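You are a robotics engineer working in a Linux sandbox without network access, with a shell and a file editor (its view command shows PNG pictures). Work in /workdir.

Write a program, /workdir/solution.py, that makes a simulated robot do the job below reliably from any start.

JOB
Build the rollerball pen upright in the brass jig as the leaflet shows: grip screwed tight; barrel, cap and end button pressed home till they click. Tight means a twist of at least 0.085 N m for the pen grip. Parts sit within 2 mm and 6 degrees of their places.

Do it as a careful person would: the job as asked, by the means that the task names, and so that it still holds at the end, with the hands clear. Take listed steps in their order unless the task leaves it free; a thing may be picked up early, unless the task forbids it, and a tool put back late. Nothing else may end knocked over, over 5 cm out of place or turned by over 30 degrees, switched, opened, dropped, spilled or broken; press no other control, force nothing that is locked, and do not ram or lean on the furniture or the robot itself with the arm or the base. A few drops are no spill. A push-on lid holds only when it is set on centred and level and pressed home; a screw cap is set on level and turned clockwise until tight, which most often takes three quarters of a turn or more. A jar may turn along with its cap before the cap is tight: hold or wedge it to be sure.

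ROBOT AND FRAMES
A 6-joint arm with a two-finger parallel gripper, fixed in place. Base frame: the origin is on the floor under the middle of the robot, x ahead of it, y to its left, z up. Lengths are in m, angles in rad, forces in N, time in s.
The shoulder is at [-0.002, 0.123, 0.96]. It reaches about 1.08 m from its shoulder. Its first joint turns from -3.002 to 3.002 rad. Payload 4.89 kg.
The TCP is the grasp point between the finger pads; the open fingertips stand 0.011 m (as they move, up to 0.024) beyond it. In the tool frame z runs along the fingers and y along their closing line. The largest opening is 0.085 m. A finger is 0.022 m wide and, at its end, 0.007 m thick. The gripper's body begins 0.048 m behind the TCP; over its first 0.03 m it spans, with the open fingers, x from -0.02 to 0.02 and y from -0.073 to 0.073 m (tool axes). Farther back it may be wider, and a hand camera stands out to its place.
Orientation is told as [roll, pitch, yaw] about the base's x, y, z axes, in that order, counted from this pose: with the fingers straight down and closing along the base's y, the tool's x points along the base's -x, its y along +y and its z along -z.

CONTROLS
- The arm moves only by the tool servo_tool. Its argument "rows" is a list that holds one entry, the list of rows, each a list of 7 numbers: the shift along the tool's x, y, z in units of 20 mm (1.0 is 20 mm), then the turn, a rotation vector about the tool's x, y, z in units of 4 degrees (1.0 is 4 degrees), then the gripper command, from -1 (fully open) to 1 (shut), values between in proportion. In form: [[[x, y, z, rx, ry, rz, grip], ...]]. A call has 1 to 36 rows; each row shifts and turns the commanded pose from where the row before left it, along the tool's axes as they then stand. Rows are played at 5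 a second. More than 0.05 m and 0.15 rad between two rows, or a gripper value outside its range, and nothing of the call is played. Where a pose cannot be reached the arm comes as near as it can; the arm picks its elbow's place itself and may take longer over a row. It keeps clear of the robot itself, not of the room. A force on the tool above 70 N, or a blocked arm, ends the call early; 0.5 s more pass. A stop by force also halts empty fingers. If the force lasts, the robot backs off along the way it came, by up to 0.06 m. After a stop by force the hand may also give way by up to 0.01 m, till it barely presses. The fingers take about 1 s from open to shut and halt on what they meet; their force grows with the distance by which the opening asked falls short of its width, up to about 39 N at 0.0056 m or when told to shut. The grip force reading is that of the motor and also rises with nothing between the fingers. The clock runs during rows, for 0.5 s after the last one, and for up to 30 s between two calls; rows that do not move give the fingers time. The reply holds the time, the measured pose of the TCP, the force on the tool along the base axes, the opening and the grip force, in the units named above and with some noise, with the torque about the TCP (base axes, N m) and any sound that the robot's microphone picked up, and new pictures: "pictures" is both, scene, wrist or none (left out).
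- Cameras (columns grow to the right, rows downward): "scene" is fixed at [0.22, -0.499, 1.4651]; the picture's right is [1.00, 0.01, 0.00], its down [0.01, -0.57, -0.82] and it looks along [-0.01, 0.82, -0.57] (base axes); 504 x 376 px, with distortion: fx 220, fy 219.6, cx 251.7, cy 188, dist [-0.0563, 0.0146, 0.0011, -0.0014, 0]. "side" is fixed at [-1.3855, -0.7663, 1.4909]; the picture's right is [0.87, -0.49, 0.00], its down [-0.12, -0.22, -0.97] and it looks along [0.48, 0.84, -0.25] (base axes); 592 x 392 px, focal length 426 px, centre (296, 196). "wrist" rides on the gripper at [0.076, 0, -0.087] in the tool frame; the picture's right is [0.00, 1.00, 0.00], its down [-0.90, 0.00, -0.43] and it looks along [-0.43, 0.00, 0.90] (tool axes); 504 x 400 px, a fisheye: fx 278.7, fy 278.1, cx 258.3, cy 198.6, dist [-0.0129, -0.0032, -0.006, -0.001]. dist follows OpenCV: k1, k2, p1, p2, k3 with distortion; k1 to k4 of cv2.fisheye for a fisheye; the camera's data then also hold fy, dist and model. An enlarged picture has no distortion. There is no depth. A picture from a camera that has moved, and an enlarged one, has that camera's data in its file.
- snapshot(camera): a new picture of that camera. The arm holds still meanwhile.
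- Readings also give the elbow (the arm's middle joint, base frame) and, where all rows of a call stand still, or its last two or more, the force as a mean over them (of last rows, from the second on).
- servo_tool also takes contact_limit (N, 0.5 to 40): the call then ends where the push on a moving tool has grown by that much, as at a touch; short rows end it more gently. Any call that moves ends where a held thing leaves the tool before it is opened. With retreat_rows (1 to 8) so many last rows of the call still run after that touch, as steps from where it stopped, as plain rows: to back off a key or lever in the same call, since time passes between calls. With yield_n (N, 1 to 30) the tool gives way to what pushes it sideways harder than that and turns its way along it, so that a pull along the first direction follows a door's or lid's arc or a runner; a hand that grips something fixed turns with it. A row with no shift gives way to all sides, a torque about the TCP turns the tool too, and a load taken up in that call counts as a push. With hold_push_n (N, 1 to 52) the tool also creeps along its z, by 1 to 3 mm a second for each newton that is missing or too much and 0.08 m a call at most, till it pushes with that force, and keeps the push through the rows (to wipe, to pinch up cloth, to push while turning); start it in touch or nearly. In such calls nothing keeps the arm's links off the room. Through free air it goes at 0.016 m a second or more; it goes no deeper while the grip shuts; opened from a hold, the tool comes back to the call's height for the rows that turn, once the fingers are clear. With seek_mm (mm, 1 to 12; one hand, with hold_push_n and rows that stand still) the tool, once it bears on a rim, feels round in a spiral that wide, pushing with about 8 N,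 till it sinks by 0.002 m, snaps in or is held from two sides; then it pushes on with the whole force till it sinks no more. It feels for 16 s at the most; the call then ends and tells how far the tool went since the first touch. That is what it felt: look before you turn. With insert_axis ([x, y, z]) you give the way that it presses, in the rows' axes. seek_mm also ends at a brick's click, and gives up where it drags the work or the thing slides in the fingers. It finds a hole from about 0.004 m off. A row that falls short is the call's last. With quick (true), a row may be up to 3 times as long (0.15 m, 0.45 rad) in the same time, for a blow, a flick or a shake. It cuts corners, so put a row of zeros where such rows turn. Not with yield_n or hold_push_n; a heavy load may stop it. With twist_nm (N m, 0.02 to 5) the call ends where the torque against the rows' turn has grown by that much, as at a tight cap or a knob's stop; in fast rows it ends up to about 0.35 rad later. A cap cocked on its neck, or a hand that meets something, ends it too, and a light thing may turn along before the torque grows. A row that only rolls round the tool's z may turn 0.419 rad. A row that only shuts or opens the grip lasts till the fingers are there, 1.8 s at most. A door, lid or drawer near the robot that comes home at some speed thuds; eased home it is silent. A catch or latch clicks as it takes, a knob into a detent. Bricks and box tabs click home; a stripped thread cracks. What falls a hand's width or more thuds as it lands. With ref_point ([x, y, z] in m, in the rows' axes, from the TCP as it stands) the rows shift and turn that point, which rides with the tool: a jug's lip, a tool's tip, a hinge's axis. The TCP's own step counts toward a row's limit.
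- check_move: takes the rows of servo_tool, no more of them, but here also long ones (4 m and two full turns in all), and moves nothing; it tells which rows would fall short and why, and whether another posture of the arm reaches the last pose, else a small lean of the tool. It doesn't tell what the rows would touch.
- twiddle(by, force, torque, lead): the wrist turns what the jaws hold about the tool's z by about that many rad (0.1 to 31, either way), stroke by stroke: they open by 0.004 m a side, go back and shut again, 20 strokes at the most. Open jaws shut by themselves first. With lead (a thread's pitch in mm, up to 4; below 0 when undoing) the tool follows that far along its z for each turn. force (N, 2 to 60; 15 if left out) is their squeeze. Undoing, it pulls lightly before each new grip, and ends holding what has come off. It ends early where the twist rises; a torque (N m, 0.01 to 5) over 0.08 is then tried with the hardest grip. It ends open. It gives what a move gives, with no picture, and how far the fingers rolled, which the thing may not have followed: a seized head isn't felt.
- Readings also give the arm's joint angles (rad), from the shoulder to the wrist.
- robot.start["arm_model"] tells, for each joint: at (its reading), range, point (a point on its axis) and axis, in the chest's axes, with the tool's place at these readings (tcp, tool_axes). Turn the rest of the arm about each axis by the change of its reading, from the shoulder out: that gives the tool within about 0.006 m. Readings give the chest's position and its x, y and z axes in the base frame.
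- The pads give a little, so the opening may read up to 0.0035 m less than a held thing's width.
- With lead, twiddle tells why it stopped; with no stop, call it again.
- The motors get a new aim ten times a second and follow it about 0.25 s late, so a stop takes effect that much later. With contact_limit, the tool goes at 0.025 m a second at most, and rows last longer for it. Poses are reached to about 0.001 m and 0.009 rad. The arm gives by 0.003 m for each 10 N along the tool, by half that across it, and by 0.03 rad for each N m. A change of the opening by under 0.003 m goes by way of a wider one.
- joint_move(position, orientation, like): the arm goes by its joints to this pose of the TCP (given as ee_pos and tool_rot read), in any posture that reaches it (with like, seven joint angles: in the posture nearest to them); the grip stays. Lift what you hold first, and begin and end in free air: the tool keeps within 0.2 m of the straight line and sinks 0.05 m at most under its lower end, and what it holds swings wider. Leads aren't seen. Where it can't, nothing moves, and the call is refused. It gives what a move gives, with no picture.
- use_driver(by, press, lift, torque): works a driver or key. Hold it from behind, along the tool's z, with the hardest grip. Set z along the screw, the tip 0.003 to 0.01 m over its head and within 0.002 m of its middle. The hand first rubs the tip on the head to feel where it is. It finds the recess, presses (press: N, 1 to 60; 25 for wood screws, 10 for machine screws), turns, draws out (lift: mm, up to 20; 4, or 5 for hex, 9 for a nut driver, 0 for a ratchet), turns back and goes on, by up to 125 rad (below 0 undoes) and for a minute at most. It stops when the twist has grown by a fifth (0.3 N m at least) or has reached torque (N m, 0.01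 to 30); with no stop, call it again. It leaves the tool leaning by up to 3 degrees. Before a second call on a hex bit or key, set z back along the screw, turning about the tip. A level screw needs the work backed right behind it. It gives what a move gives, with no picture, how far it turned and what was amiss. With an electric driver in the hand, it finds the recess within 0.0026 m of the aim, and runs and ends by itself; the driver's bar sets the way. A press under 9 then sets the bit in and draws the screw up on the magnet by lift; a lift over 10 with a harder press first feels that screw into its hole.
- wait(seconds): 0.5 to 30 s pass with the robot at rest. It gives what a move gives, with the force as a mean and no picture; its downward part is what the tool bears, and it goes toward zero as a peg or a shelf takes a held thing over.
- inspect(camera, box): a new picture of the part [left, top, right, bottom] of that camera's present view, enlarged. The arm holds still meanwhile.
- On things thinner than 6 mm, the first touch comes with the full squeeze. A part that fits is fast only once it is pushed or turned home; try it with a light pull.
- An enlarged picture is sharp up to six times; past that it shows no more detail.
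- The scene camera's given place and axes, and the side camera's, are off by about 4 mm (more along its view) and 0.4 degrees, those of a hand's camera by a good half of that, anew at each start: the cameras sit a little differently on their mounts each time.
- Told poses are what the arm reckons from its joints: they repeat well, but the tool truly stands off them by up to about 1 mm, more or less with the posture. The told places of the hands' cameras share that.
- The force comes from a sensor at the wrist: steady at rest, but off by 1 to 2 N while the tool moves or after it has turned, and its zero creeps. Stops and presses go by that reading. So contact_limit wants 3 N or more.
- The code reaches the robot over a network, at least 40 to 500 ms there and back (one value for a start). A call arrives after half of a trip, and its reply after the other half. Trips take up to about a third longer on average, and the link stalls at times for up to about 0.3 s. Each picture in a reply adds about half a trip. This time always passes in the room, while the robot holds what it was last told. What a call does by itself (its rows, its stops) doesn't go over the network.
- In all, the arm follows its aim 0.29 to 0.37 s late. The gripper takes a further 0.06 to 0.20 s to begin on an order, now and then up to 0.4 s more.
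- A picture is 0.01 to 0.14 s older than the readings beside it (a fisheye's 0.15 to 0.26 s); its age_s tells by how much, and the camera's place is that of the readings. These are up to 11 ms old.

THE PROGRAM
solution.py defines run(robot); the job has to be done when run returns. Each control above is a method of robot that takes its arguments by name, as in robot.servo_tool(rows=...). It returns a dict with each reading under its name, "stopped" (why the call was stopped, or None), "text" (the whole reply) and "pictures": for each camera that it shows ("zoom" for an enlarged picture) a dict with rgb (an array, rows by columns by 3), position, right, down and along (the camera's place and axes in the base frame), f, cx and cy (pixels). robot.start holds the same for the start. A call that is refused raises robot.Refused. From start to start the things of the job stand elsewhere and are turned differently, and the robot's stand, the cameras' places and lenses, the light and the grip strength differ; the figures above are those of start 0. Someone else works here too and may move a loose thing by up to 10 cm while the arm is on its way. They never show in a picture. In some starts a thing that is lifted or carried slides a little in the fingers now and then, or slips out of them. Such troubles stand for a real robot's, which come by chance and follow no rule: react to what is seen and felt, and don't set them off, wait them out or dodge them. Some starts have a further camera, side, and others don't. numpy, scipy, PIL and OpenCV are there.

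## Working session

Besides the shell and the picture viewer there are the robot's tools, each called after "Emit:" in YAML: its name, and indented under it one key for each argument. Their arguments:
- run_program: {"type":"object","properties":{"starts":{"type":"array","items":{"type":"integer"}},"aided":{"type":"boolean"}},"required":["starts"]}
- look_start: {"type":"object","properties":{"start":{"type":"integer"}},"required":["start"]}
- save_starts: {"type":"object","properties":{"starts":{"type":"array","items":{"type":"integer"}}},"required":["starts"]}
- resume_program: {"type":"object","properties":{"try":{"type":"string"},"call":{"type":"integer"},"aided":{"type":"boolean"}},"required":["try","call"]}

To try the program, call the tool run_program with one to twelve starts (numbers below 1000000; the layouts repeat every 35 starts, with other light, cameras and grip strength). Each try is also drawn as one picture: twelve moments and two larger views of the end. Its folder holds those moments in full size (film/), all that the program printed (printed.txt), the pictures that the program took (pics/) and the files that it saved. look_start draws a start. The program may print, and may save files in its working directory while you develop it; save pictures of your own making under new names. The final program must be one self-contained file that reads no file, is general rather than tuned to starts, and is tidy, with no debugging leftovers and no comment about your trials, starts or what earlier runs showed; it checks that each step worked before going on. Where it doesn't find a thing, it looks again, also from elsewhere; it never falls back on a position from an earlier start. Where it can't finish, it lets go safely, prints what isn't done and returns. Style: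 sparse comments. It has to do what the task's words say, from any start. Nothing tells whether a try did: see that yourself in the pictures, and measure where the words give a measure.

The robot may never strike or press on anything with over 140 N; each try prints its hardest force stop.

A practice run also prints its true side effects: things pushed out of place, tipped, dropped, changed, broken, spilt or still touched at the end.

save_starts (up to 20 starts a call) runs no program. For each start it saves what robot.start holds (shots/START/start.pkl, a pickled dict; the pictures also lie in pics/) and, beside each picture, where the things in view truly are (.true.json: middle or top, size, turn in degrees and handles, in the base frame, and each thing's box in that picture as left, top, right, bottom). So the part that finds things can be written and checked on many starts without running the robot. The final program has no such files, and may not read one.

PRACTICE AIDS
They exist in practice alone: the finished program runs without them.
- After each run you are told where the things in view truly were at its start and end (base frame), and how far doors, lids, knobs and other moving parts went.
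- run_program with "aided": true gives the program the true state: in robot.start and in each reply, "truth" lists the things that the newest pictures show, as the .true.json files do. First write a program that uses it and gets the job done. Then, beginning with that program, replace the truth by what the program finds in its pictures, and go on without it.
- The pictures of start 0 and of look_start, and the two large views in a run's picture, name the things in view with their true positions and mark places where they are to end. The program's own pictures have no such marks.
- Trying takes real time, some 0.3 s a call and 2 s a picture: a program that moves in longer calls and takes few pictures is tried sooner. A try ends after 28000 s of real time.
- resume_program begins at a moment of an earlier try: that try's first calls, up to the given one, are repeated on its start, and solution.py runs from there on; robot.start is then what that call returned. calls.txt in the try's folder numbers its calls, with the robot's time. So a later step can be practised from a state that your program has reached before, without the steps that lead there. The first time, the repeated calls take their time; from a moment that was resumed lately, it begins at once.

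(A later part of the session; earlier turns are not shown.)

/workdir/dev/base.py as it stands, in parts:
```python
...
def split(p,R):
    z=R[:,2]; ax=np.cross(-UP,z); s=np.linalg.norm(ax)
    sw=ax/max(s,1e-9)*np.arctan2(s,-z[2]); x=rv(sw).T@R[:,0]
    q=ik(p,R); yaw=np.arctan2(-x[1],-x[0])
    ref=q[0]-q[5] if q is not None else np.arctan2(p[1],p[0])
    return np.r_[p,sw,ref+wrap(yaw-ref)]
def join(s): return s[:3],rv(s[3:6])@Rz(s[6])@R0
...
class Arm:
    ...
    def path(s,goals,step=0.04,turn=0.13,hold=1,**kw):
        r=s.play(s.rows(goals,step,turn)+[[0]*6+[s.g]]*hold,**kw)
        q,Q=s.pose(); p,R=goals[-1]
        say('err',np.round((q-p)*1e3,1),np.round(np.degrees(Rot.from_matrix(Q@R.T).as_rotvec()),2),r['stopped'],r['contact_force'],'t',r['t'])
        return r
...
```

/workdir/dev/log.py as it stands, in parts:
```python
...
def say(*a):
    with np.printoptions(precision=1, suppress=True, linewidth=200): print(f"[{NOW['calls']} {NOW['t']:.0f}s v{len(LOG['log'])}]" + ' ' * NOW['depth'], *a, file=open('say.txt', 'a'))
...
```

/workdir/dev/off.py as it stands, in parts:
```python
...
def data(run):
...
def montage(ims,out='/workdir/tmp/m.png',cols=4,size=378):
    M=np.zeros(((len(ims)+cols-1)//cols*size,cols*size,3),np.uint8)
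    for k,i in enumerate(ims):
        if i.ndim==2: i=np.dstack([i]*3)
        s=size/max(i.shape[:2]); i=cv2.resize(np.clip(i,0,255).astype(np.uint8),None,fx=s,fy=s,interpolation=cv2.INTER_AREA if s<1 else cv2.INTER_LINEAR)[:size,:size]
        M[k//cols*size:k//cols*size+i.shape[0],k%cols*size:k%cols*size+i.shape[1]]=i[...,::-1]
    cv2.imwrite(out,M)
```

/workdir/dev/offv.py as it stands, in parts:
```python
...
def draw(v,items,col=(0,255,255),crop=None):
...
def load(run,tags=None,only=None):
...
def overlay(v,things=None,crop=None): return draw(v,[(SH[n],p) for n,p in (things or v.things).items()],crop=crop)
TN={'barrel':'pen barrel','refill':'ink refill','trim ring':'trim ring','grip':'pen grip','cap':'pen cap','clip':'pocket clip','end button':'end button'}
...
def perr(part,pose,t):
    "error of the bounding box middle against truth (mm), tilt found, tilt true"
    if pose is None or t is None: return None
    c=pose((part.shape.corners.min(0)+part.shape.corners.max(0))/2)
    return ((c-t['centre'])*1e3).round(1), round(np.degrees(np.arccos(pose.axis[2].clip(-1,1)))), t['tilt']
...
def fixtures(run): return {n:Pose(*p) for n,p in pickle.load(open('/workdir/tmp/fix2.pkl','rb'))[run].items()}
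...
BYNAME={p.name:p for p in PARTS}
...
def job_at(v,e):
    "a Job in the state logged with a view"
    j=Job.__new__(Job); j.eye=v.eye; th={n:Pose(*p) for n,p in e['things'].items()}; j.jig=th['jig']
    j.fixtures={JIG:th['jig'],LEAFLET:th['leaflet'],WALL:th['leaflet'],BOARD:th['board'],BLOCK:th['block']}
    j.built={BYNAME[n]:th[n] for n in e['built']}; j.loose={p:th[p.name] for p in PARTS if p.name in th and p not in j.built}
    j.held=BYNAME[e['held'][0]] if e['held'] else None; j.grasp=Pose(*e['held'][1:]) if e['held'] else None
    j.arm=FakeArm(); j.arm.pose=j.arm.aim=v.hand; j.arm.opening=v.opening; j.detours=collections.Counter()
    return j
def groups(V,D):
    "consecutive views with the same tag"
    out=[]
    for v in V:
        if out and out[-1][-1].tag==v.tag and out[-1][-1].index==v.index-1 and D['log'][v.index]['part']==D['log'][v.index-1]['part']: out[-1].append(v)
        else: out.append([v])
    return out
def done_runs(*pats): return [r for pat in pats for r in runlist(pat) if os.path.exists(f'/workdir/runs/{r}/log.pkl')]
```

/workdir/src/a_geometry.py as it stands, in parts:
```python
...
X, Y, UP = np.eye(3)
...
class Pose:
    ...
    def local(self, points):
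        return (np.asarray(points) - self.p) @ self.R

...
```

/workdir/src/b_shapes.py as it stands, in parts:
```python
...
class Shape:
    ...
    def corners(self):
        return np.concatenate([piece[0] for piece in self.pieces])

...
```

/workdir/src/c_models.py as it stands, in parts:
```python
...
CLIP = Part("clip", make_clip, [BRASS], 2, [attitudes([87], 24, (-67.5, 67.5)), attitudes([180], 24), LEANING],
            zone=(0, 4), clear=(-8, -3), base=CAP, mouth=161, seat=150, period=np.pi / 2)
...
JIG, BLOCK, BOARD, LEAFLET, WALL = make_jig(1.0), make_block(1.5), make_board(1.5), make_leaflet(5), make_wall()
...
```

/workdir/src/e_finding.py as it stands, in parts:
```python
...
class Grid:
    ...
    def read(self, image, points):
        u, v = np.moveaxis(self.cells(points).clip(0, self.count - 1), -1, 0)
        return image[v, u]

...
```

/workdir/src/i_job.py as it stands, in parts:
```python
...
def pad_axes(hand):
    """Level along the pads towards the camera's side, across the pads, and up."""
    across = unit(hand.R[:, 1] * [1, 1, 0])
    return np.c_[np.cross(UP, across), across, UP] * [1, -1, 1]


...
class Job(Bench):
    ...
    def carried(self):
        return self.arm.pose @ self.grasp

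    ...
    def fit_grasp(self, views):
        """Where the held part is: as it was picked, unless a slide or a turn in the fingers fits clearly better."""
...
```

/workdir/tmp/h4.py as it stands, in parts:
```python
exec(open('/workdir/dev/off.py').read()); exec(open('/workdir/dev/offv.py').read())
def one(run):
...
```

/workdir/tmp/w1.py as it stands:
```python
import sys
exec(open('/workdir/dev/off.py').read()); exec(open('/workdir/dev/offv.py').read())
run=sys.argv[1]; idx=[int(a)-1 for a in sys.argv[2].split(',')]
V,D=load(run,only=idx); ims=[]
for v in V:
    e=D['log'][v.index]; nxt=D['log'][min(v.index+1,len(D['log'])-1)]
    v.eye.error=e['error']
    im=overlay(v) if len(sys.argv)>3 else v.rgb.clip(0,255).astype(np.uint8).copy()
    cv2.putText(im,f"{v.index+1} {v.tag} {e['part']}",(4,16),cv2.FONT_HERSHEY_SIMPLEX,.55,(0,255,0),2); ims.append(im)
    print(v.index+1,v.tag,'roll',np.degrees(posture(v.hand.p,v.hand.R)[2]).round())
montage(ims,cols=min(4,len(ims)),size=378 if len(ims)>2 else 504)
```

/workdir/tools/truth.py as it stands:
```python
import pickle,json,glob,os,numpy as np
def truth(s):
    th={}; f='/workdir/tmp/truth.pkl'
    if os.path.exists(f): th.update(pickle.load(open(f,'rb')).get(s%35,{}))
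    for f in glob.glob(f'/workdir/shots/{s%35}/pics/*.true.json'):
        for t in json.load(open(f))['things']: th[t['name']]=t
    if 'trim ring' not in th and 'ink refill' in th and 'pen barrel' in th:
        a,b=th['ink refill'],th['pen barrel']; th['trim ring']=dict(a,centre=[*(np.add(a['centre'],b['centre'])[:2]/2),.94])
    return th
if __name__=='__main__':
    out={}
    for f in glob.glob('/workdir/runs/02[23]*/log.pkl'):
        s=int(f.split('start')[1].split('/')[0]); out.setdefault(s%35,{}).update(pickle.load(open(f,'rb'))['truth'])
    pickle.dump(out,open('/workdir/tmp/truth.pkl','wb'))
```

View /workdir/tmp/m.png

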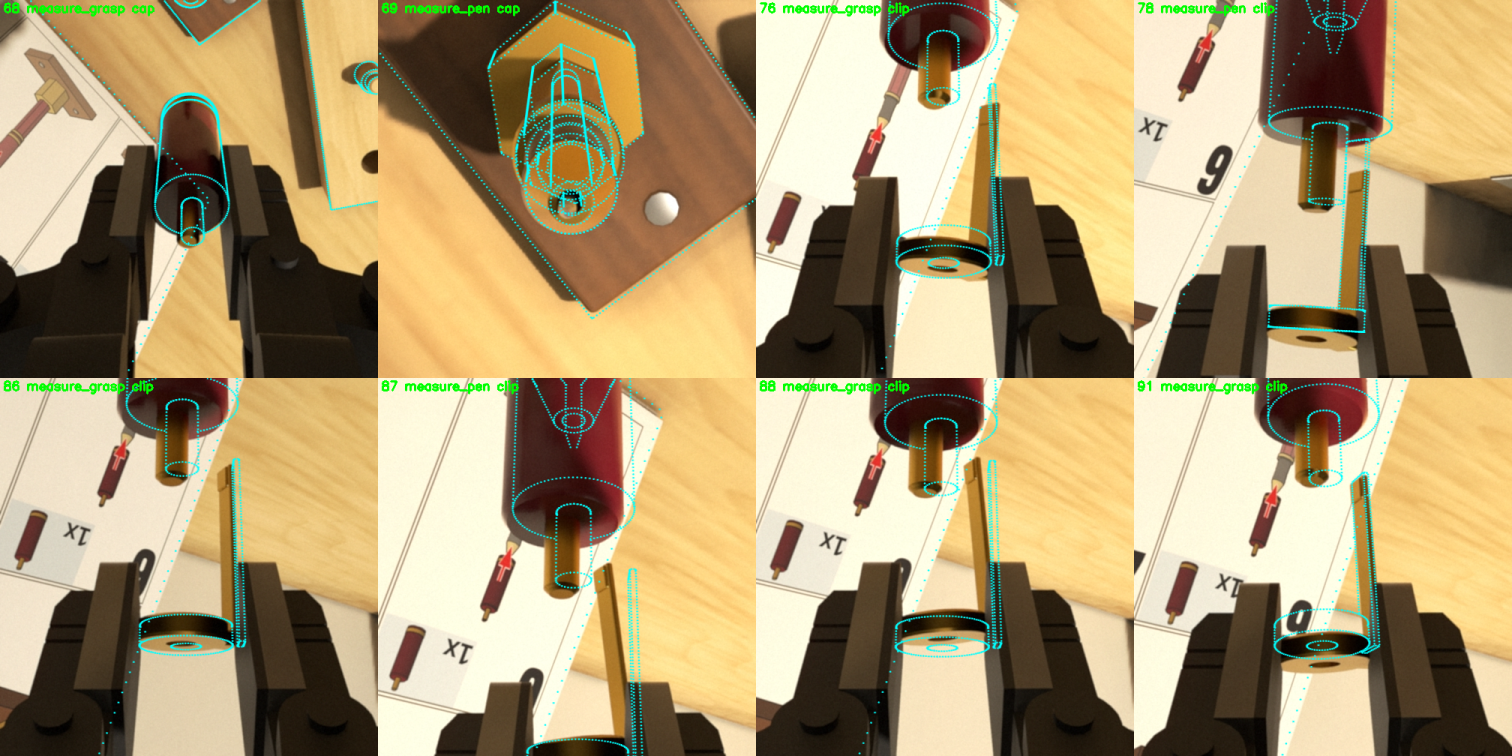

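```bash
cd /workdir; grep "== grip" -A 22 runs/028_start140/say.txt | cut -c1-170 | sed 's/  */ /g'; echo; grep "== end" -A 44 runs/028_start152/say.txt | grep -v "fit_grasp\|search_ev" | cut -c1-170 | sed 's/  */ /g'; echo;  grep "== end" -A 40 runs/028_start160/say.txt | cut -c1-170 | sed 's/  */ /g' | tail -22; grep "== barrel" -A 12 runs/028_start160/say.txt | cut -c1-170 | sed 's/  */ /g'
```

```text
[164 394s v55] == grip
[164 394s v55] plan direct 0.07 lean 0 -> 0 open 18.2
[168 406s v56] fit approach q 0.15 moved [-0.1 -0.2 0. ] turn [-0.5 -0.4 0. ] err [-0.3 1.2 -0.5] tilt 0/0
[172 418s v56] picked w 13.1 miss [ 0.6 -0.4 -0. ]
[176 432s v56] descend 13.2 3.5 met foot [-82.5 -44.4 -0.2] F [0.3, 0.2, 0.6]
[179 437s v56] put_down
[181 441s v56] empty_hand
[186 454s v58] examine grip [157. 751.6 899.6] -> ['grip']
[186 454s v58] search_everywhere
[186 454s v58] find_again grip err [ 0. 0.6 -0.3] tilt 0/0
[186 454s v58] plan direct 1.0 lean 0 -> 0 open 21.7
[189 461s v59] fit approach q 0.34 moved [-0.2 0.7 -0. ] turn [-0.3 0.3 -0. ] err [-0.2 1.3 -0.3] tilt 0/0
[195 474s v59] picked w 13.6 miss [-0.2 0.8 -0.1]
[198 480s v60] fit fit_grasp q 0.49 moved [-0.9 0.5 0.3] turn [-0.3 -0.2 0. ] err [-0.1 1.8 0.4] tilt 0/1
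[198 480s v60] fit fit_grasp q 0.52 moved [-1.3 -0.3 1.5] turn [ 0.3 -0.3 -0. ] err [-0.5 1.1 1.6] tilt 0/1
[198 480s v60] fit fit_grasp q 0.52 moved [-0.1 -0.1 0.2] turn [ 0.1 -0.1 -0. ] err [-0.5 0.9 1.8] tilt 0/1
[199 480s v61] pen off [0. 0.]
[205 494s v61] descend 32.9 3.5 free foot [ -0.4 -0. 115.9] F [0.5, 0.6, 0.7]
[210 504s v61] descend 8.9 3.5 met foot [ -0.1 0.4 107.4] F [-0.5, -0.1, 0.2]
[210 504s v61] feel_in True
[211 507s v61] descend 6.2 4.5 met foot [ -0.2 0.1 107.4] F [-0.4, 0.4, 0.2]
[218 520s v63] fit see_on_pen q 0.41 moved [-0.1 -0.5 3.6] turn [0.1 0.1 0. ] err [-0.5 0.5 0.4] tilt 0/0
[218 520s v63] on pen 3.6 yaw 0.0

[404 818s v79] == end button
[404 818s v79] plan RAISED Trouble('the end button cannot be reached')
[406 823s v79] empty_hand
[410 834s v81] examine end button [455.1 121.8 912.5] -> ['end button']
[410 834s v81] find_again end button err [-1.2 -0.3 -1.2] tilt 180/180
[410 834s v81] plan DETOUR -0.77 lean -54 -> 36 open 22.9
[413 844s v82] fit approach q 0.56 moved [-0.1 0.2 0. ] turn [ 0.5 -0.1 0. ] err [-1.2 -0.1 -1.2] tilt 179/180
[419 854s v82] picked w 15.9 miss [ 0.5 -0.5 -0.2]
[422 867s v82] descend 23.4 3.5 free foot [ 48.9 -38.4 10.3] F [0.2, 0.8, 2.5]
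[425 873s v82] put_down
[428 878s v82] empty_hand
[434 891s v84] examine end button [708.9 283.9 909.1] -> ['end button']
[434 891s v84] find_again end button err [-0.9 0.1 -1.8] tilt 91/90
[434 891s v84] plan direct -0.68 lean 36 -> -55 open 20.4
[437 896s v85] fit approach q 0.33 moved [-0.2 -0.9 0. ] turn [ 0.1 -0.1 -0.1] err [-1.1 -0.7 -1.8] tilt 90/90
[444 912s v85] picked w 15.9 miss [ 0.9 1.5 -0.2]
[448 922s v85] put_down RAISED Trouble('a move ended early (out of reach)')
[448 922s v85] empty_hand RAISED Trouble('a move ended early (out of reach)')
[450 930s v85] descend 14.3 3.5 free foot [-66.5 39. 7.9] F [0.8, -0.1, 2.2]
[453 934s v85] put_down
[455 937s v85] empty_hand
[460 949s v87] examine end button [593.4 361.3 906.7] -> ['end button']
[460 949s v87] find_again end button err [-1.3 0.3 -1.3] tilt 90/90
[460 949s v87] plan direct -0.16 lean -54 -> 36 open 23.9
[464 964s v88] fit approach q 0.4 moved [ 0.2 -0.2 0. ] turn [-0. 0.1 0. ] err [-1.1 0.2 -1.3] tilt 90/90
[469 972s v88] picked w 15.9 miss [-0.2 -0.2 -0.4]
[473 981s v90] pen off [0.5 0. ]
[479 991s v90] descend 3.9 3.5 free foot [ -0.2 0.4 164.7] F [-0.4, -0.3, 0.2]
[484 999s v90] descend 9.0 3.5 met foot [ 0.6 0.3 160.1] F [0.7, 0.6, -0.6]
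[490 1008s v90] descend 6.9 3.5 met foot [ -0.1 -0.6 161.9] F [-0.4, -0.2, 1.4]
[494 1015s v90] descend 7.6 3.5 free foot [ 1.3 0.3 156.2] F [-0.1, 0.3, 0.6]
[494 1015s v90] feel_in True
[495 1018s v90] * servo_tool heard: snap stopped in row 10: [0.4, 0.4, 1.1]
[495 1018s v90] descend 7.3 12 met foot [ 1.4 0.3 155.3] F [0.4, 0.4, 1.1]
[502 1028s v92] fit see_on_pen q 0.44 moved [-0.6 -0.2 0.9] turn [ 0.2 -0.2 -0. ] err [-0.6 0.1 -0.3] tilt 0/0
[502 1028s v92] on pen 0.9 yaw -0.0
[504 1031s v92] empty_hand
[505 1033s v92] end cpu 54

[352 830s v89] search_everywhere
[352 830s v89] find_again end button err [-1.2 -0.7 -0.9] tilt 90/90
[352 830s v89] plan direct -0.11 lean -54 -> 36 open 23.9
[355 836s v90] fit approach q 0.26 moved [-0.3 0.6 -0. ] turn [ 0. 0. -0.6] err [-1.5 -0.1 -0.9] tilt 90/90
[361 848s v90] picked w 15.6 miss [ 0.3 -0.3 0.1]
[365 855s v91] fit fit_grasp q 0.79 moved [-0.3 -0.6 -0.3] turn [-0.1 -0.2 0. ] err [ 1.6 -0.8 -0.2] tilt 1/2
[365 855s v91] fit fit_grasp q 0.8 moved [-1.1 -0.6 0.3] turn [ 0. -2.7 -0. ] err [ 0.7 -0.9 0.3] tilt 3/2
[365 855s v91] fit fit_grasp q 0.83 moved [-0.9 -0. 0.3] turn [-0.1 0.2 -0. ] err [-0.2 -0.9 0.6] tilt 3/2
[366 855s v92] pen off [ 0.2 -0.2]
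[368 860s v92] descend 5.6 3.5 free foot [ -0. -0.3 165.6] F [-0.6, -0.2, -0.6]
[369 864s v92] descend 9.6 3.5 free foot [ 0.9 -0.8 156.4] F [0.6, -0.7, 2.3]
[369 864s v92] feel_in True
[370 867s v92] descend 7.5 12 free foot [ 0.4 -0.7 155.3] F [-0.8, -0.7, 12.1]
[378 879s v94] fit see_on_pen q 0.39 moved [-0.4 -0.4 1.7] turn [ 0. -0.2 0. ] err [-0.2 -0.5 -0.6] tilt 0/0
[378 879s v94] on pen 1.7 yaw 0.0
[384 895s v94] * servo_tool heard: snap None [-1.1, 0.1, 27.6]
[384 895s v94] press_on RAISED Trouble('the fingertips met nothing')
[387 901s v94] empty_hand
[391 908s v96] fit see_on_pen q 0.45 moved [ 0.2 -0.9 0.9] turn [-0. 0. -0.] err [-0.6 -1. 0.6] tilt 0/0
[391 908s v96] on pen 0.9 yaw -0.0
[393 911s v96] empty_hand
[394 913s v96] end cpu 59
[84 201s v38] == barrel
[84 201s v38] plan direct 0.92 lean 9 -> 9 open 22.4
[87 208s v39] fit approach q 0.48 moved [ 0.4 -0.4 -0. ] turn [-0.3 0. -1.9] err [-0. 0. -0.1] tilt 0/0
[90 215s v39] picked w 13.9 miss [ 0.1 -0.4 -0.5]
[92 220s v39] * servo_tool stopped in row 13: the held thing left the tool; the commanded pose is now the measured one [-0.1, -0.3, 0.3]
[94 224s v39] empty_hand
[98 232s v41] examine barrel [765.3 189.6 899.7] -> []
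[106 250s v45] examine barrel [758.1 322.9 905.7] -> []
[110 257s v47] examine barrel [791.3 251.6 906.7] -> ['barrel']
[110 257s v47] search_everywhere
[110 257s v47] find_again barrel err [-0.8 -1.2 0.3] tilt 0/0
[110 257s v47] plan direct 0.99 lean 0 -> 0 open 22.2
[113 265s v48] fit approach q 0.44 moved [-0.1 0.5 -0. ] turn [ 0. -0. -0.1] err [-0.9 -0.7 0.3] tilt 0/0
```

```bash
cd /workdir; cat > tmp/s1.py <<'E'
import glob,re,collections
S=collections.defaultdict(list)
for d in sorted(glob.glob('/workdir/runs/02[6-9]*/say.txt')+glob.glob('/workdir/runs/03*/say.txt')):
    part=None; cur=[]
    for l in open(d):
        t=l.partition('] ')[2].strip()
        if t.startswith('=='): part=t[3:]; cur=[]
        m=re.match(r'descend ([\d.]+) ([\d.]+) (met|free) foot \[(.*?)\]',t)
        if m:
            x,y,z=map(float,m[4].split())
            if abs(x)<8 and abs(y)<8:
                if m[2]=='3.5':
                    if m[3]=='met': cur.append(z)
                else:
                    S[part].append(f"{d.split('start')[1].split('/')[0]}:{'%.1f..%.1f>'%(max(cur),min(cur)) if cur else ''}{z}{'' if m[3]=='met' else 'f'}"); cur=[]
for p,v in S.items(): print(p,' '.join(v))
E
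python3 tmp/s1.py; sed -n 172,176p runs/028_start140/calls.txt | cut -c1-400; sed -n 444,449p runs/028_start152/calls.txt | cut -c1-300
```

```text
barrel 3:12.2f 1:13.4f 22:12.3f 24:12.3f 30:12.0f 32:12.0f 7:11.7f 140:12.4f 142:12.4f 145:12.0f 152:12.7f 154:12.5f 160:12.5f 164:44.2..41.8>33.0 172:41.0..41.0>12.6f
refill 3:110.0..109.9>17.7 1:16.6 22:16.9f 24:105.9..105.9>105.9 30:16.7 32:106.9..106.9>106.9 7:17.1 140:18.1 142:16.1f 145:17.3 152:17.2 154:17.1 160:16.3 172:17.0
trim ring 3:110.5..110.2>100.3 1:99.6 22:100.1f 30:99.8 7:99.4f 140:100.1 142:101.2 145:100.5 152:110.2..109.0>100.2 154:100.4 160:109.5..109.0>99.5 172:110.6..109.9>100.9
grip 3:107.5..107.5>107.5 1:107.8..107.8>107.8 22:107.4..107.4>107.4 30:111.5..108.4>108.0 7:107.1..107.1>107.1 140:107.4..107.4>107.4 142:107.3..107.3>107.2 145:109.9..108.1>108.1 152:109.3..107.1>107.1 154:108.2..108.2>107.2 160:107.0..107.0>107.0 172:107.7..107.7>107.7
cap 3:103.8f 1:103.7f 22:103.9f 30:103.3f 7:103.7f 140:103.4f 142:104.2f 145:104.1f 152:103.8f 154:104.2f 160:103.9f 172:104.6
clip 3:150.6 1:160.6..159.9>152.0 22:164.1..162.5>153.7 30:158.9..158.9>153.4 7:162.5..161.5>151.5 140:151.0 142:160.3..159.1>151.4 145:164.2..161.1>150.9 152:152.5 154:151.5 160:150.1 172:151.4
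end button 3:154.6 1:154.5f 22:154.6f 30:154.5f 7:155.4 140:160.1..159.7>154.5f 142:154.2f 145:154.4f 152:161.9..160.1>155.3 154:154.4f 160:155.3f 172:154.1
172 417.8 s servo_tool
173 420.9 s servo_tool
174 423.3 s servo_tool
175 428.0 s servo_tool
176 432.0 s servo_tool
444 912.1 s servo_tool
445 916.1 s servo_tool
446 919.2 s servo_tool
447 920.5 s servo_tool
448 921.5 s servo_tool
449 926.4 s servo_tool
```

```bash
cd /workdir; cat > tmp/s2.py <<'E'
import glob,re,collections,numpy as np
np.set_printoptions(precision=1,suppress=True)
for d in sorted(glob.glob('/workdir/runs/02[6-9]*/say.txt')+glob.glob('/workdir/runs/03*/say.txt')):
    part=None; fresh=False; out=[]
    for l in open(d):
        t=l.partition('] ')[2].strip()
        if t.startswith('=='): part=t[3:]
        if t.startswith('picked'): fresh=True
        m=re.match(r'fit approach .* err \[(.*?)\]',t)
        if m: e0=np.array(m[1].split(),float)
        m=re.match(r'fit (fit_grasp|measure_grasp) q ([\d.]+) moved \[(.*?)\] turn \[(.*?)\] err \[(.*?)\] tilt (\d+)/(\d+)',t)
        if m and fresh:
            fresh=False
            g=np.array(m[5].split(),float)-np.array(m[3].split(),float)
            if np.abs(g).max()>2.2 or int(m[7])>2: out.append(f'{part} g{g} e0{e0} tilt {m[7]}')
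    print(d.split('/')[-2],'; '.join(out))
E
python3 tmp/s2.py
```

```text
026_start3 
027_start0 
027_start1 clip g[-0.5  0.3 -2.7] e0[ 0.9 -0.3 -1. ] tilt 1
027_start12 
027_start2 
027_start20 
027_start22 
027_start24 
027_start30 clip g[ 0.3 -1.4 -2.3] e0[ 0.4 -2.4 -1.4] tilt 1
027_start32 
027_start7 
028_start140 
028_start142 clip g[-0.2  0.1 -2.6] e0[ 2.3 -0.6 -0.8] tilt 1
028_start145 clip g[ 1.7 -3.  -1.1] e0[ 0.9 -0.9 -1.6] tilt 9
028_start152 clip g[-3.   2.9 -5. ] e0[ 4.2  3.2 -3.3] tilt 2
028_start154 
028_start160 clip g[-0.6  2.3 -3. ] e0[ 2.7 -2.4 -1.3] tilt 2
028_start164 
028_start172 trim ring g[-0.7 -0.4 -1.5] e0[-0.6 -0.3 -1.1] tilt 3; clip g[-1.   2.4 -1. ] e0[-0.5 -0.4 -1. ] tilt 3
```

```bash
cd /workdir; grep "== clip" -A 14 runs/028_start152/say.txt | cut -c1-170 | sed 's/  */ /g'; grep "== clip" -A 9 runs/028_start160/say.txt | cut -c1-170 | sed 's/  */ /g'; grep -h "clip" runs/028_start152/say.txt runs/028_start160/say.txt | grep "examine\|clip err"; python3 tmp/w1.py 028_start152 34,35,71,72,73,74,75,76 o
```

```text
[353 724s v70] == clip
[353 724s v70] plan direct -0.03 lean 45 -> -41 open 26.8
[356 732s v71] fit approach q 0.63 moved [4.4 2.4 0. ] turn [-0. 0.3 0.4] err [ 3.6 2.8 -3.2] tilt 86/87
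[356 732s v71] plan direct -0.02 lean 45 -> -41 open 26.8
[359 736s v72] fit approach q 0.62 moved [0.6 0.4 0. ] turn [-0.1 0.2 -0.1] err [ 4.2 3.2 -3.3] tilt 86/87
[365 746s v72] picked w 19.2 miss [0.7 0.6 0.3]
[368 752s v73] fit fit_grasp q 0.69 moved [ 0.9 -1.4 0.1] turn [ 0.1 0.1 -28.9] err [-2.1 1.5 -4.9] tilt 0/2
[368 752s v73] fit fit_grasp q 0.81 moved [ 1.1 -1.7 1.8] turn [-0.3 -0.3 -2.2] err [-1.8 1.2 -3.2] tilt 0/2
[368 752s v73] fit fit_grasp q 0.8 moved [ 0.1 -0.1 0.7] turn [-1.2 -1.2 -1.8] err [-1.4 0.8 -2.5] tilt 2/2
[369 752s v74] pen off [-0.4 0.3]
[374 763s v74] descend 35.8 3.5 free foot [ -2.7 -0.4 165.7] F [0.2, -0.1, 0.2]
[379 772s v74] descend 9.9 3.5 free foot [ -0.6 0.5 155.7] F [0.3, -0.3, 0.2]
[379 772s v74] feel_in True
[380 775s v74] descend 8.6 4.5 met foot [ -0.5 0.7 152.5] F [0.2, 0.2, 0.2]
[387 788s v76] fit see_on_pen q 0.73 moved [-0.2 -0.4 0.9] turn [-0.1 0.3 3.5] err [-1.4 0.5 -0.3] tilt 0/0
[285 681s v77] == clip
[285 681s v77] plan direct 0.12 lean 45 -> -43 open 27.8
[288 692s v78] fit approach q 0.42 moved [ 2.6 -2.1 0. ] turn [0.2 0.1 2.1] err [ 2.5 -2.5 -1.2] tilt 87/87
[288 692s v78] plan direct 0.12 lean 45 -> -42 open 27.8
[291 697s v79] fit approach q 0.38 moved [0.2 0. 0. ] turn [0.1 0. 0. ] err [ 2.7 -2.4 -1.3] tilt 87/87
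[294 704s v79] picked w 19.6 miss [-0.4 0.2 0.7]
[297 710s v80] fit fit_grasp q 0.64 moved [ 0. -1.3 -0.2] turn [ 0.1 -0. -31.1] err [-0.6 1. -3.2] tilt 0/2
[297 710s v80] fit fit_grasp q 0.78 moved [-0. -1.3 -0.9] turn [-0.9 -0.5 -2.2] err [-0.6 0.8 -4. ] tilt 1/2
[297 710s v80] fit fit_grasp q 0.79 moved [-0. -0. -0.1] turn [-0.5 -0.2 -1.4] err [-0.5 0.6 -4. ] tilt 2/2
[298 710s v81] pen off [-0.4 -0.1]
[69 160s v35]  examine clip [538.3 173.8 926.1] -> ['clip']
      clip err [-0.8  0.3 -3.1] tilt 86/87
[69 167s v35]  examine clip [512.2 127.1 926.5] -> ['clip']
      clip err [-0.6 -0.8 -1.2] tilt 88/87
34 examine roll 153.0
35 examine roll 66.0
71 approach roll -32.0
72 approach roll -31.0
73 measure_grasp roll 40.0
74 measure_pen roll 40.0
75 see_on_pen roll 37.0
76 see_on_pen roll -50.0
```

View /workdir/tmp/m.png

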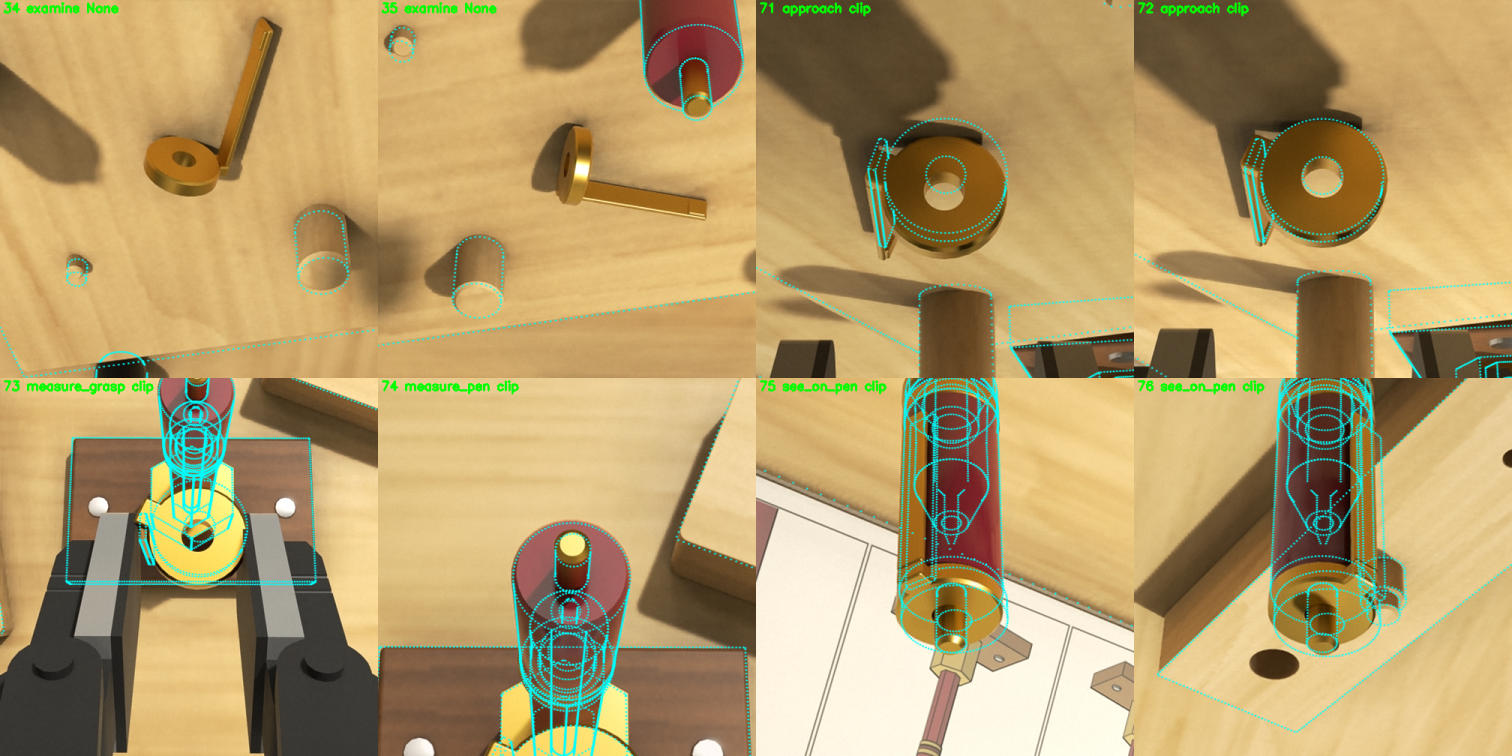

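```bash
cd /workdir; grep -H "MOVED" runs/02[6-9]*/say.txt | cut -c1-220; cat > tmp/s3.py <<'E'
exec(open('/workdir/dev/off.py').read())
for r in sorted(glob.glob('/workdir/runs/02[2-9]*')):
    run=os.path.basename(r)
    try: D=data(run)
    except Exception as e: continue
    last={}
    for i,e in enumerate(D.get('log',[])):
        if not e: continue
        for t in e.get('truth') or []:
            o=last.get(t['name']); last[t['name']]=(i,t)
            if o and np.linalg.norm(np.subtract(o[1]['centre'],t['centre']))>0.004 and (not e.get('part') or run<'026'):
                print(run,t['name'],o[0],'->',i,e['tag'],o[1]['centre'],t['centre'],'hand',e['p'].round(2))
E
export OMP_NUM_THREADS=1 OPENBLAS_NUM_THREADS=1; python3 tmp/s3.py; ls runs | tr '\n' ' '; du -sh runs; df -h /workdir | tail -1
```

```text
runs/027_start30/say.txt:[273 710s v72]  !! MOVED end button [0.586, 0.164, 0.925] [0.562, 0.146, 0.925] 0 0 last seen 272
002_start1 004_start3 005_start3 006_start0 006_start28 006_start5 006_start7 007_start3 008_start3 009_start3 010_start3 011_start3 012_start3 013_start3 014_start3 015_start14 016_start3 017_start3 018_start3 019_start3 020_start3 022_start35 022_start36 022_start37 022_start39 022_start42 022_start47 022_start55 022_start57 022_start59 022_start61 022_start63 022_start65 023_start70 023_start71 023_start77 024_start100 024_start70 024_start72 024_start82 024_start90 024_start92 024_start96 024_start98 025_start106 025_start107 025_start108 025_start112 025_start117 025_start119 025_start125 025_start127 025_start129 025_start131 025_start135 025_start137 026_start3 027_start0 027_start1 027_start12 027_start2 027_start20 027_start22 027_start24 027_start30 027_start32 027_start7 028_start140 028_start142 028_start145 028_start152 028_start154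 028_start160 028_start164 028_start172 2.7G	runs
/dev/vda        252G  4.3G   77G   6% /
```

```bash
cd /workdir; grep -n "end button" runs/027_start30/say.txt runs/027_start7/say.txt | cut -c1-200; grep -B6 -A3 MOVED runs/027_start30/say.txt | cut -c1-160; cat > tmp/p3.py <<'E'
exec(open('/workdir/dev/off.py').read()); exec(open('/workdir/dev/offv.py').read())
V,D=load('028_start164',only=[55,56,57]); v=V[-1]; j=job_at(v,D['log'][v.index])
print([ (p.name) for p in j.loose],[p.name for p in j.built])
t=v.truth['pen barrel']; print(t)
print(j.jig.local(t['centre'])*1e3, j.fixtures[LEAFLET].local(t['centre'])*1e3)
montage([overlay(v) for v in V],cols=3,size=450)
E
python3 tmp/p3.py
```

```text
runs/027_start30/say.txt:6:[57 127s v29]  examine end button [587.4 163.8 924.4] -> ['end button']
runs/027_start30/say.txt:17:      end button err [ 0.8 -0.4 -1.4] tilt 1/0 
runs/027_start30/say.txt:103:[273 710s v72]  !! MOVED end button [0.586, 0.164, 0.925] [0.562, 0.146, 0.925] 0 0 last seen 272
runs/027_start30/say.txt:119:[320 804s v80] == end button
runs/027_start30/say.txt:122:[328 821s v83]   examine end button [586.8 163.7 916.6] -> ['end button']
runs/027_start30/say.txt:124:[328 821s v83]  find_again end button err [ 0.7 -0.3 -1.2] tilt 1/0
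runs/027_start7/say.txt:6:[57 183s v29]  examine grip [ 713.3 -145.1  918.6] -> ['end button']
runs/027_start7/say.txt:17:      end button err [ 1.1 -0.9 -2.1] tilt 0/0 
runs/027_start7/say.txt:124:[355 910s v82] == end button
runs/027_start7/say.txt:131:[379 976s v85]   examine end button [ 601.7 -172.2  902.5] -> ['end button']
runs/027_start7/say.txt:133:[379 976s v85]  find_again end button err [ 0.6  0.  -3. ] tilt 179/0
runs/027_start7/say.txt:134:[379 976s v85]  plan RAISED Trouble('the end button cannot be reached')
runs/027_start7/say.txt:136:[385 986s v87]   examine end button [ 600.7 -172.   911. ] -> ['end button']
runs/027_start7/say.txt:138:[385 986s v87]  find_again end button err [0.8 0.1 0.3] tilt 1/0
[263 690s v70]      * servo_tool heard: snap None [-0.7, 0.5, 13.7]
[263 690s v70]    descend 24.3 20 free foot [  0.5   0.1 103.3] F [-0.7, 0.5, 13.7]
[271 703s v72]    fit see_on_pen q 0.45 moved [-0.2  0.2  0.2] turn [ 0.1 -0.4  0. ] err [ 1.4 -0.  -1.5] tilt 0/0
[271 703s v72]  on pen 0.2 yaw 0.0
[271 703s v72] == clip
[271 703s v72]  plan direct 0.22 lean 45 -> -43 open 27.8
[273 710s v72]  !! MOVED end button [0.586, 0.164, 0.925] [0.562, 0.146, 0.925] 0 0 last seen 272
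[274 710s v73]   fit approach q 0.46 moved [ 1.1 -1.9  0. ] turn [-0.1  0.2 -2.1] err [ 0.4 -2.4 -1.4] tilt 88/87
[280 721s v73]  picked w 19.1 miss [ 0.3 -0.8 -0.2]
[284 731s v74]   fit measure_grasp q 0.59 moved [ 0.8 -0.1  0.3] turn [-0.4 -0.4 26.5] err [ 1.1 -1.5 -2. ] tilt 1/1
['refill', 'trim ring', 'grip', 'cap', 'clip', 'end button'] []
{'name': 'pen barrel', 'centre': [0.826, 0.286, 0.907], 'size': [0.014, 0.016, 0.098], 'yaw': 2.0, 'tilt': 90, 'foot_top_z': [0.9, 0.914], 'call': 270}
[-42.16  41.92   7.49] [   6.36 -125.5     7.49]
```

View /workdir/tmp/m.png

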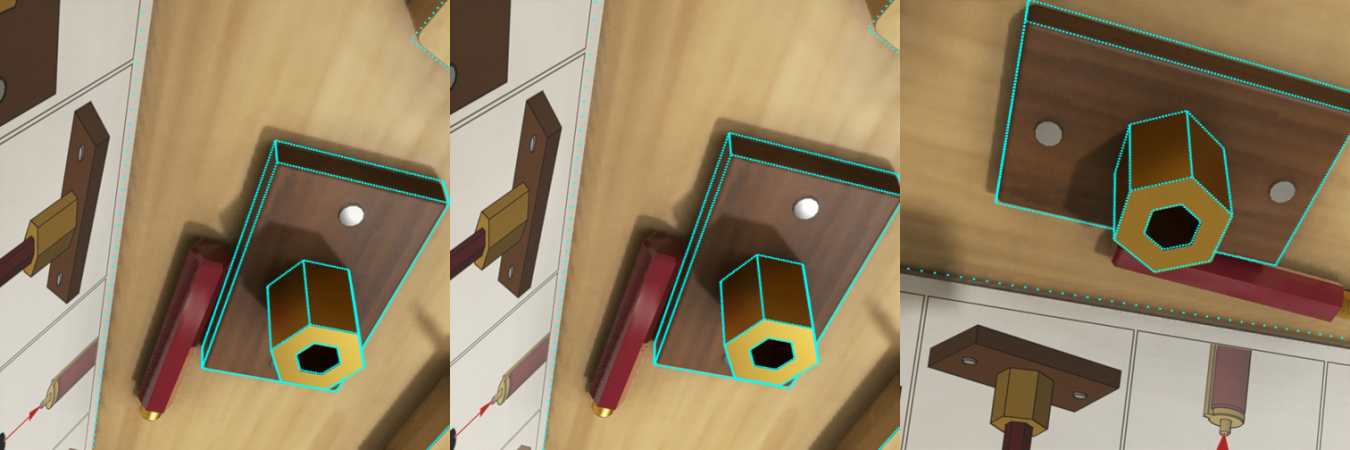

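```bash
cd /workdir
cat > tmp/h5.py <<'E'
import sys
exec(open('/workdir/dev/off.py').read()); exec(open('/workdir/dev/offv.py').read())
name=sys.argv[1]; pats=sys.argv[2].split(',')
def one(run):
    V,D=load(run,tags=['measure_grasp']); out=[]; lastpick=None
    for g in groups(V,D):
        e=D['log'][g[0].index]
        if not e['held'] or e['held'][0]!=name: continue
        if D['log'][g[0].index-1]['tag']!='approach': continue
        j=job_at(g[0],e); part=j.held
        pose,q=j.fit_grasp(g)
        im=draw(g[-1],[(part.shape,pose)],crop=(pose(part.zone.mean()*UP*(part.length<0.05)-0.008*UP*(part is CLIP)),0.024))
        cv2.putText(im,f"{run[9:]} {q:.2f}",(4,20),cv2.FONT_HERSHEY_SIMPLEX,.7,(0,255,0),2)
        d=(pose.p-j.carried().p)@pad_axes(j.arm.pose)*1e3
        out.append((im,f"{run[4:]} v{g[0].index+1} q {q:.2f} moved {d} {perr(part,pose,g[0].truth.get(TN[name]))}"))
    return out
with Pool(2) as P: R=sum(P.map(one,done_runs(*pats)),[])
for r in R: print(r[1])
montage([r[0] for r in R],cols=6,size=250)
E
export OMP_NUM_THREADS=1 OPENBLAS_NUM_THREADS=1; time python3 tmp/h5.py clip '026*,027*,028*'
```

```text
start3 v75 q 0.49 moved [-0.23 -1.01 -2.01] (array([ 0.4,  1.5, -0.5]), 1, 1)
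start1 v70 q 0.62 moved [-0.86  0.82  0.48] (array([ 0.7,  0.3, -2.2]), 0, 1)
start22 v76 q 0.57 moved [ 0.45 -0.65 -0.26] (array([-0.8, -0.3, -0.9]), 1, 2)
start30 v74 q 0.59 moved [0.68 0.49 0.11] (array([ 1.1, -1.4, -2.1]), 1, 1)
start7 v73 q 0.13 moved [ 0.37 -0.04 -0.39] (array([-0. , -0.7,  0.1]), 0, 1)
start140 v76 q 0.31 moved [-0.53 -0.34  0.46] (array([-0.8,  1.8,  0.6]), 1, 0)
start142 v70 q 0.66 moved [0.08 0.23 0.45] (array([-0. ,  0.2, -2.2]), 0, 1)
start145 v76 q 0.07 moved [ 6.33 -1.36  1.43] (array([-9.8, -1.7,  1. ]), 20, 9)
start145 v86 q 0.10 moved [ 0.25  0.93 -0.37] (array([ 0.7, -1.5, -0.7]), 1, 1)
start152 v73 q 0.69 moved [-1.64  0.35  0.12] (array([-2.1,  1.5, -4.9]), 0, 2)
start154 v73 q 0.14 moved [-0.42  0.74  0.31] (array([ 1., -0., -0.]), 1, 1)
start160 v80 q 0.64 moved [-1.16  0.64 -0.15] (array([-0.6,  1. , -3.2]), 0, 2)
start172 v73 q 0.43 moved [-0.1  -1.8   0.42] (array([-1.8,  0.8, -0.6]), 2, 3)
real	0m13.412s
user	0m24.524s
sys	0m1.177s
```

View /workdir/tmp/m.png

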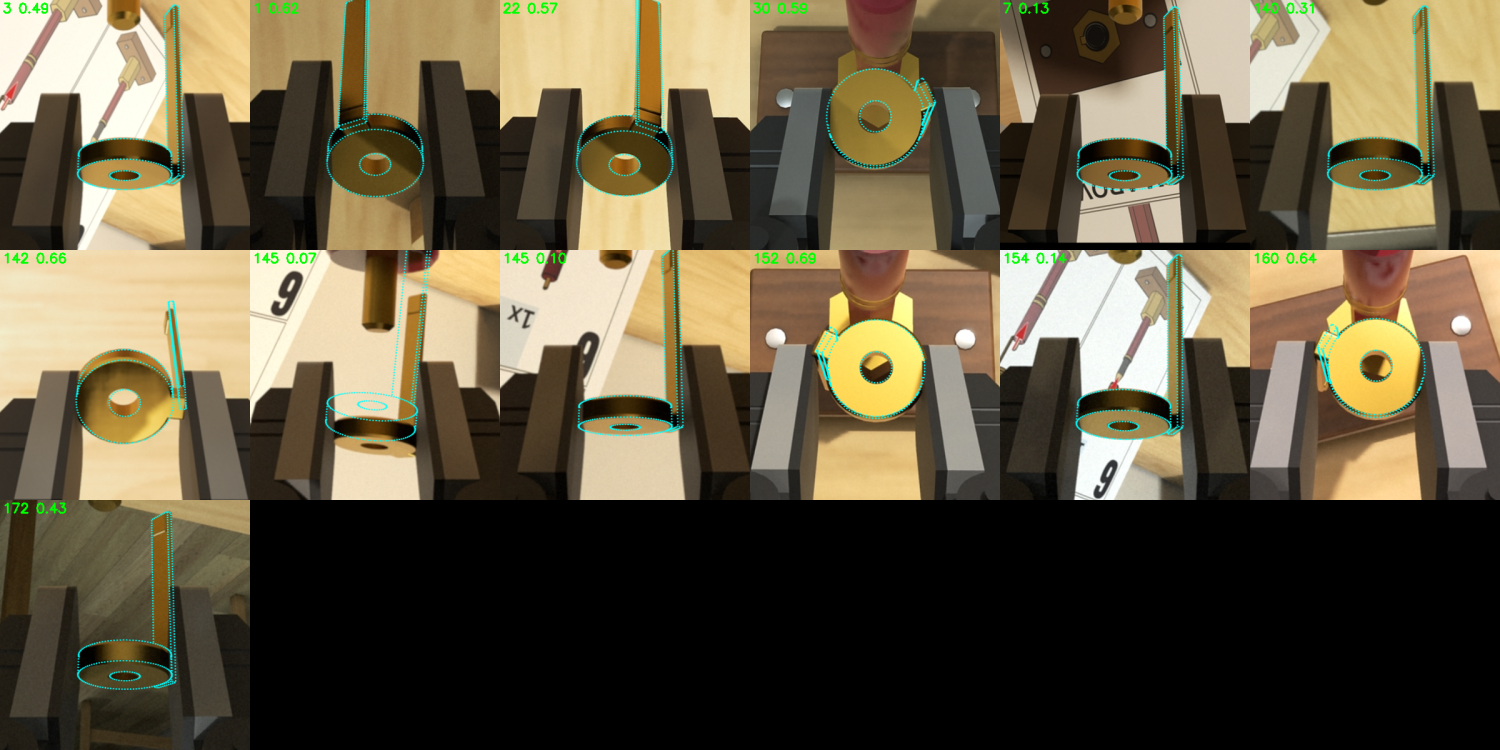

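```bash
cd /workdir; cat > tmp/s4.py <<'E'
exec(open('/workdir/dev/off.py').read()); exec(open('/workdir/dev/offv.py').read())
# truth of the held part in the hand's pad axes, against the grasp as picked
for run in done_runs('026*','027*','028*'):
    D=data(run); L=D['log']; out=[]; 
    for i,e in enumerate(L):
        if e['tag']=='measure_grasp' and L[i-1]['tag']=='approach' and e['held']:
            part=BYNAME[e['held'][0]]; hand=Pose(e['p'],e['R']); pose=hand@Pose(*e['held'][1:])
            t={t['name']:t for t in e['truth']}.get(TN[part.name]); t0={t['name']:t for t in L[i-1]['truth']}.get(TN[part.name])
            if not t: continue
            c=pose((part.shape.corners.min(0)+part.shape.corners.max(0))/2)
            d=(np.array(t['centre'])-c)@pad_axes(hand)*1e3
            out.append(f"{part.name[:3]} {d[0]:4.1f} {d[1]:4.1f} {d[2]:4.1f} t{t['tilt']}")
    print(run[9:].rjust(3),' | '.join(out))
E
export OMP_NUM_THREADS=1; python3 tmp/s4.py
```

```text
  3 bar -0.1 -0.5  0.9 t1 | ref  0.2 -0.4  0.6 t0 | tri -0.1  0.2  1.4 t0 | gri -0.2  0.4  0.9 t1 | cap -1.2 -0.2  1.6 t1 | cli  0.4  0.2 -1.5 t1 | end -0.8 -0.1  0.7 t1
  1 bar  1.0 -0.1 -2.0 t0 | ref  0.6  0.5  1.9 t0 | tri  0.8  0.2  1.3 t0 | gri -0.4  0.3  0.8 t0 | cap  1.0  0.6  1.6 t0 | cli -0.2  1.1  2.7 t1 | end  0.7 -0.4  1.3 t1
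 22 bar -1.0 -0.1  0.4 t0 | ref -0.5  0.4  1.5 t0 | tri -0.4 -0.2  1.3 t1 | gri  0.1  0.2  1.4 t0 | cap -0.2  0.2  0.9 t0 | cli -0.4 -1.0  0.7 t2 | end -1.4 -0.5  1.6 t1
 24 bar -0.8 -0.8  1.4 t1 | ref -0.8 -1.6  1.6 t0
 30 bar  0.9 -0.1  1.7 t1 | ref  1.3 -0.0  1.3 t0 | tri  0.5 -0.2  1.3 t0 | gri -0.8 -0.0  1.5 t1 | cap  1.0  0.4  1.8 t0 | cli -0.5  0.9  2.2 t1 | end  0.6  0.5  1.4 t0
 32 bar  0.7 -0.8 -0.7 t1 | ref -0.1  0.0 -0.5 t0
  7 bar  1.1 -0.4  1.0 t0 | ref  1.2 -0.4  1.7 t0 | tri  1.3 -0.3  1.6 t1 | gri  1.2 -0.1  1.5 t0 | cap  1.1  0.1  1.4 t0 | cli  0.3 -0.7 -0.4 t1 | end  0.6 -0.2 -0.4 t1
140 bar -0.4 -0.2  0.7 t0 | ref  1.4  0.4  1.1 t0 | tri  1.4  0.4 -0.3 t0 | gri  1.6 -0.2 -0.1 t1 | cap  0.7  1.2  0.6 t0 | cli  0.8  1.0 -0.1 t0 | end  0.7  0.9  0.8 t1
142 bar  0.3  0.8  0.0 t1 | ref -1.1 -0.1  0.5 t0 | tri -0.3 -0.1  1.0 t0 | gri  0.8 -0.2  0.4 t0 | cap  0.3 -0.3  0.1 t0 | cli  0.3  0.0  2.6 t1 | end  0.7 -0.1  1.2 t1
145 bar  1.6 -0.6  1.0 t1 | ref  1.1 -0.7  1.6 t0 | tri  0.5 -0.5  1.2 t0 | gri  0.9  0.2  0.3 t0 | cap  0.2 -0.1  1.1 t0 | cli  1.0 -2.8  1.1 t9 | cli  0.8 -0.5  0.3 t1 | end  0.9 -0.0  1.7 t1
152 bar -1.0  1.0  0.5 t0 | ref -0.2  1.4  1.0 t0 | tri -0.0  0.8  1.6 t1 | gri  0.7  0.7  1.8 t0 | cap -0.4  0.8  1.4 t0 | cli -3.6 -0.2  5.0 t2 | end  1.4  1.3 -0.2 t1
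154 bar  0.1 -0.4  1.0 t1 | ref  1.5 -0.4  1.7 t0 | tri  1.9  0.4  0.6 t1 | gri  0.8  0.1  1.3 t1 | cap  1.0  0.5  1.5 t0 | cli  0.3  0.2  0.4 t1 | end  2.0  0.2  0.8 t0
160 bar -0.9 -0.5 -0.7 t1 | ref -0.6 -0.6  0.2 t0 | tri -0.4 -0.7  1.0 t1 | gri -0.0 -0.8  0.4 t1 | cap -0.5 -0.7  0.6 t0 | cli -1.7  0.4  3.1 t2 | end  1.8 -0.3 -0.0 t2
164 bar  0.2 -0.2 -0.2 t1
172 bar -0.2  0.2  0.9 t1 | ref -0.2  0.5  0.7 t0 | tri -0.8 -0.2  1.5 t3 | gri -1.2  0.2  0.4 t0 | cap  0.2  0.6  0.9 t1 | cli  1.9 -1.8  1.1 t3 | end -0.2  0.4  1.7 t0
```

```bash
cd /workdir; grep -rh "as much as was asked" runs/0[01]*/printed.txt runs/020*/printed.txt | cut -c1-330 | sort | uniq -c | sort -rn | head -3; grep -n "stopped" -B2 -A6 dev/base.py | head -50; grep -h "descend.*3.5 met" -A1 runs/028_start145/say.txt | head -3; ls runs/028_start145
```

```text
66-            for r in rows[i:i+36]: p,R=p+R@np.array(r[:3])*0.02,R@rv(np.array(r[3:6])*np.radians(4))
67-            s.cmd=(p,R)
68:            if s.last['stopped']: s.cmd=s.pose(); break
69-        return s.last
70-    def path(s,goals,step=0.04,turn=0.13,hold=1,**kw):
71-        r=s.play(s.rows(goals,step,turn)+[[0]*6+[s.g]]*hold,**kw)
72-        q,Q=s.pose(); p,R=goals[-1]
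73:        say('err',np.round((q-p)*1e3,1),np.round(np.degrees(Rot.from_matrix(Q@R.T).as_rotvec()),2),r['stopped'],r['contact_force'],'t',r['t'])
74-        return r
75-    def move(s,p,R,**kw): return s.path([(np.asarray(p,float),R)],**kw)
76-    def grip(s,w,hold=0):
77-        s.g=float(np.clip(1-2*w/0.085,-1,1)); return s.play([[0]*6+[s.g]]*(1+hold))
78-    def keep(s,r,cam,tag):
79-        z=r['pictures'][cam]; p,R=s.pose(); s.note(r)
[196 485s v61]     descend 9.4 3.5 met foot [  0.4   0.3 109.9] F [-0.6, -0.8, 0.1]
[201 494s v61]     descend 6.2 3.5 met foot [ -0.8  -0.  108.1] F [0.5, -1.2, 0.4]
[201 494s v61]  feel_in True
calls.txt
film
film.png
log.pkl
pics
printed.txt
say.txt
solution.py
views.pkl
```

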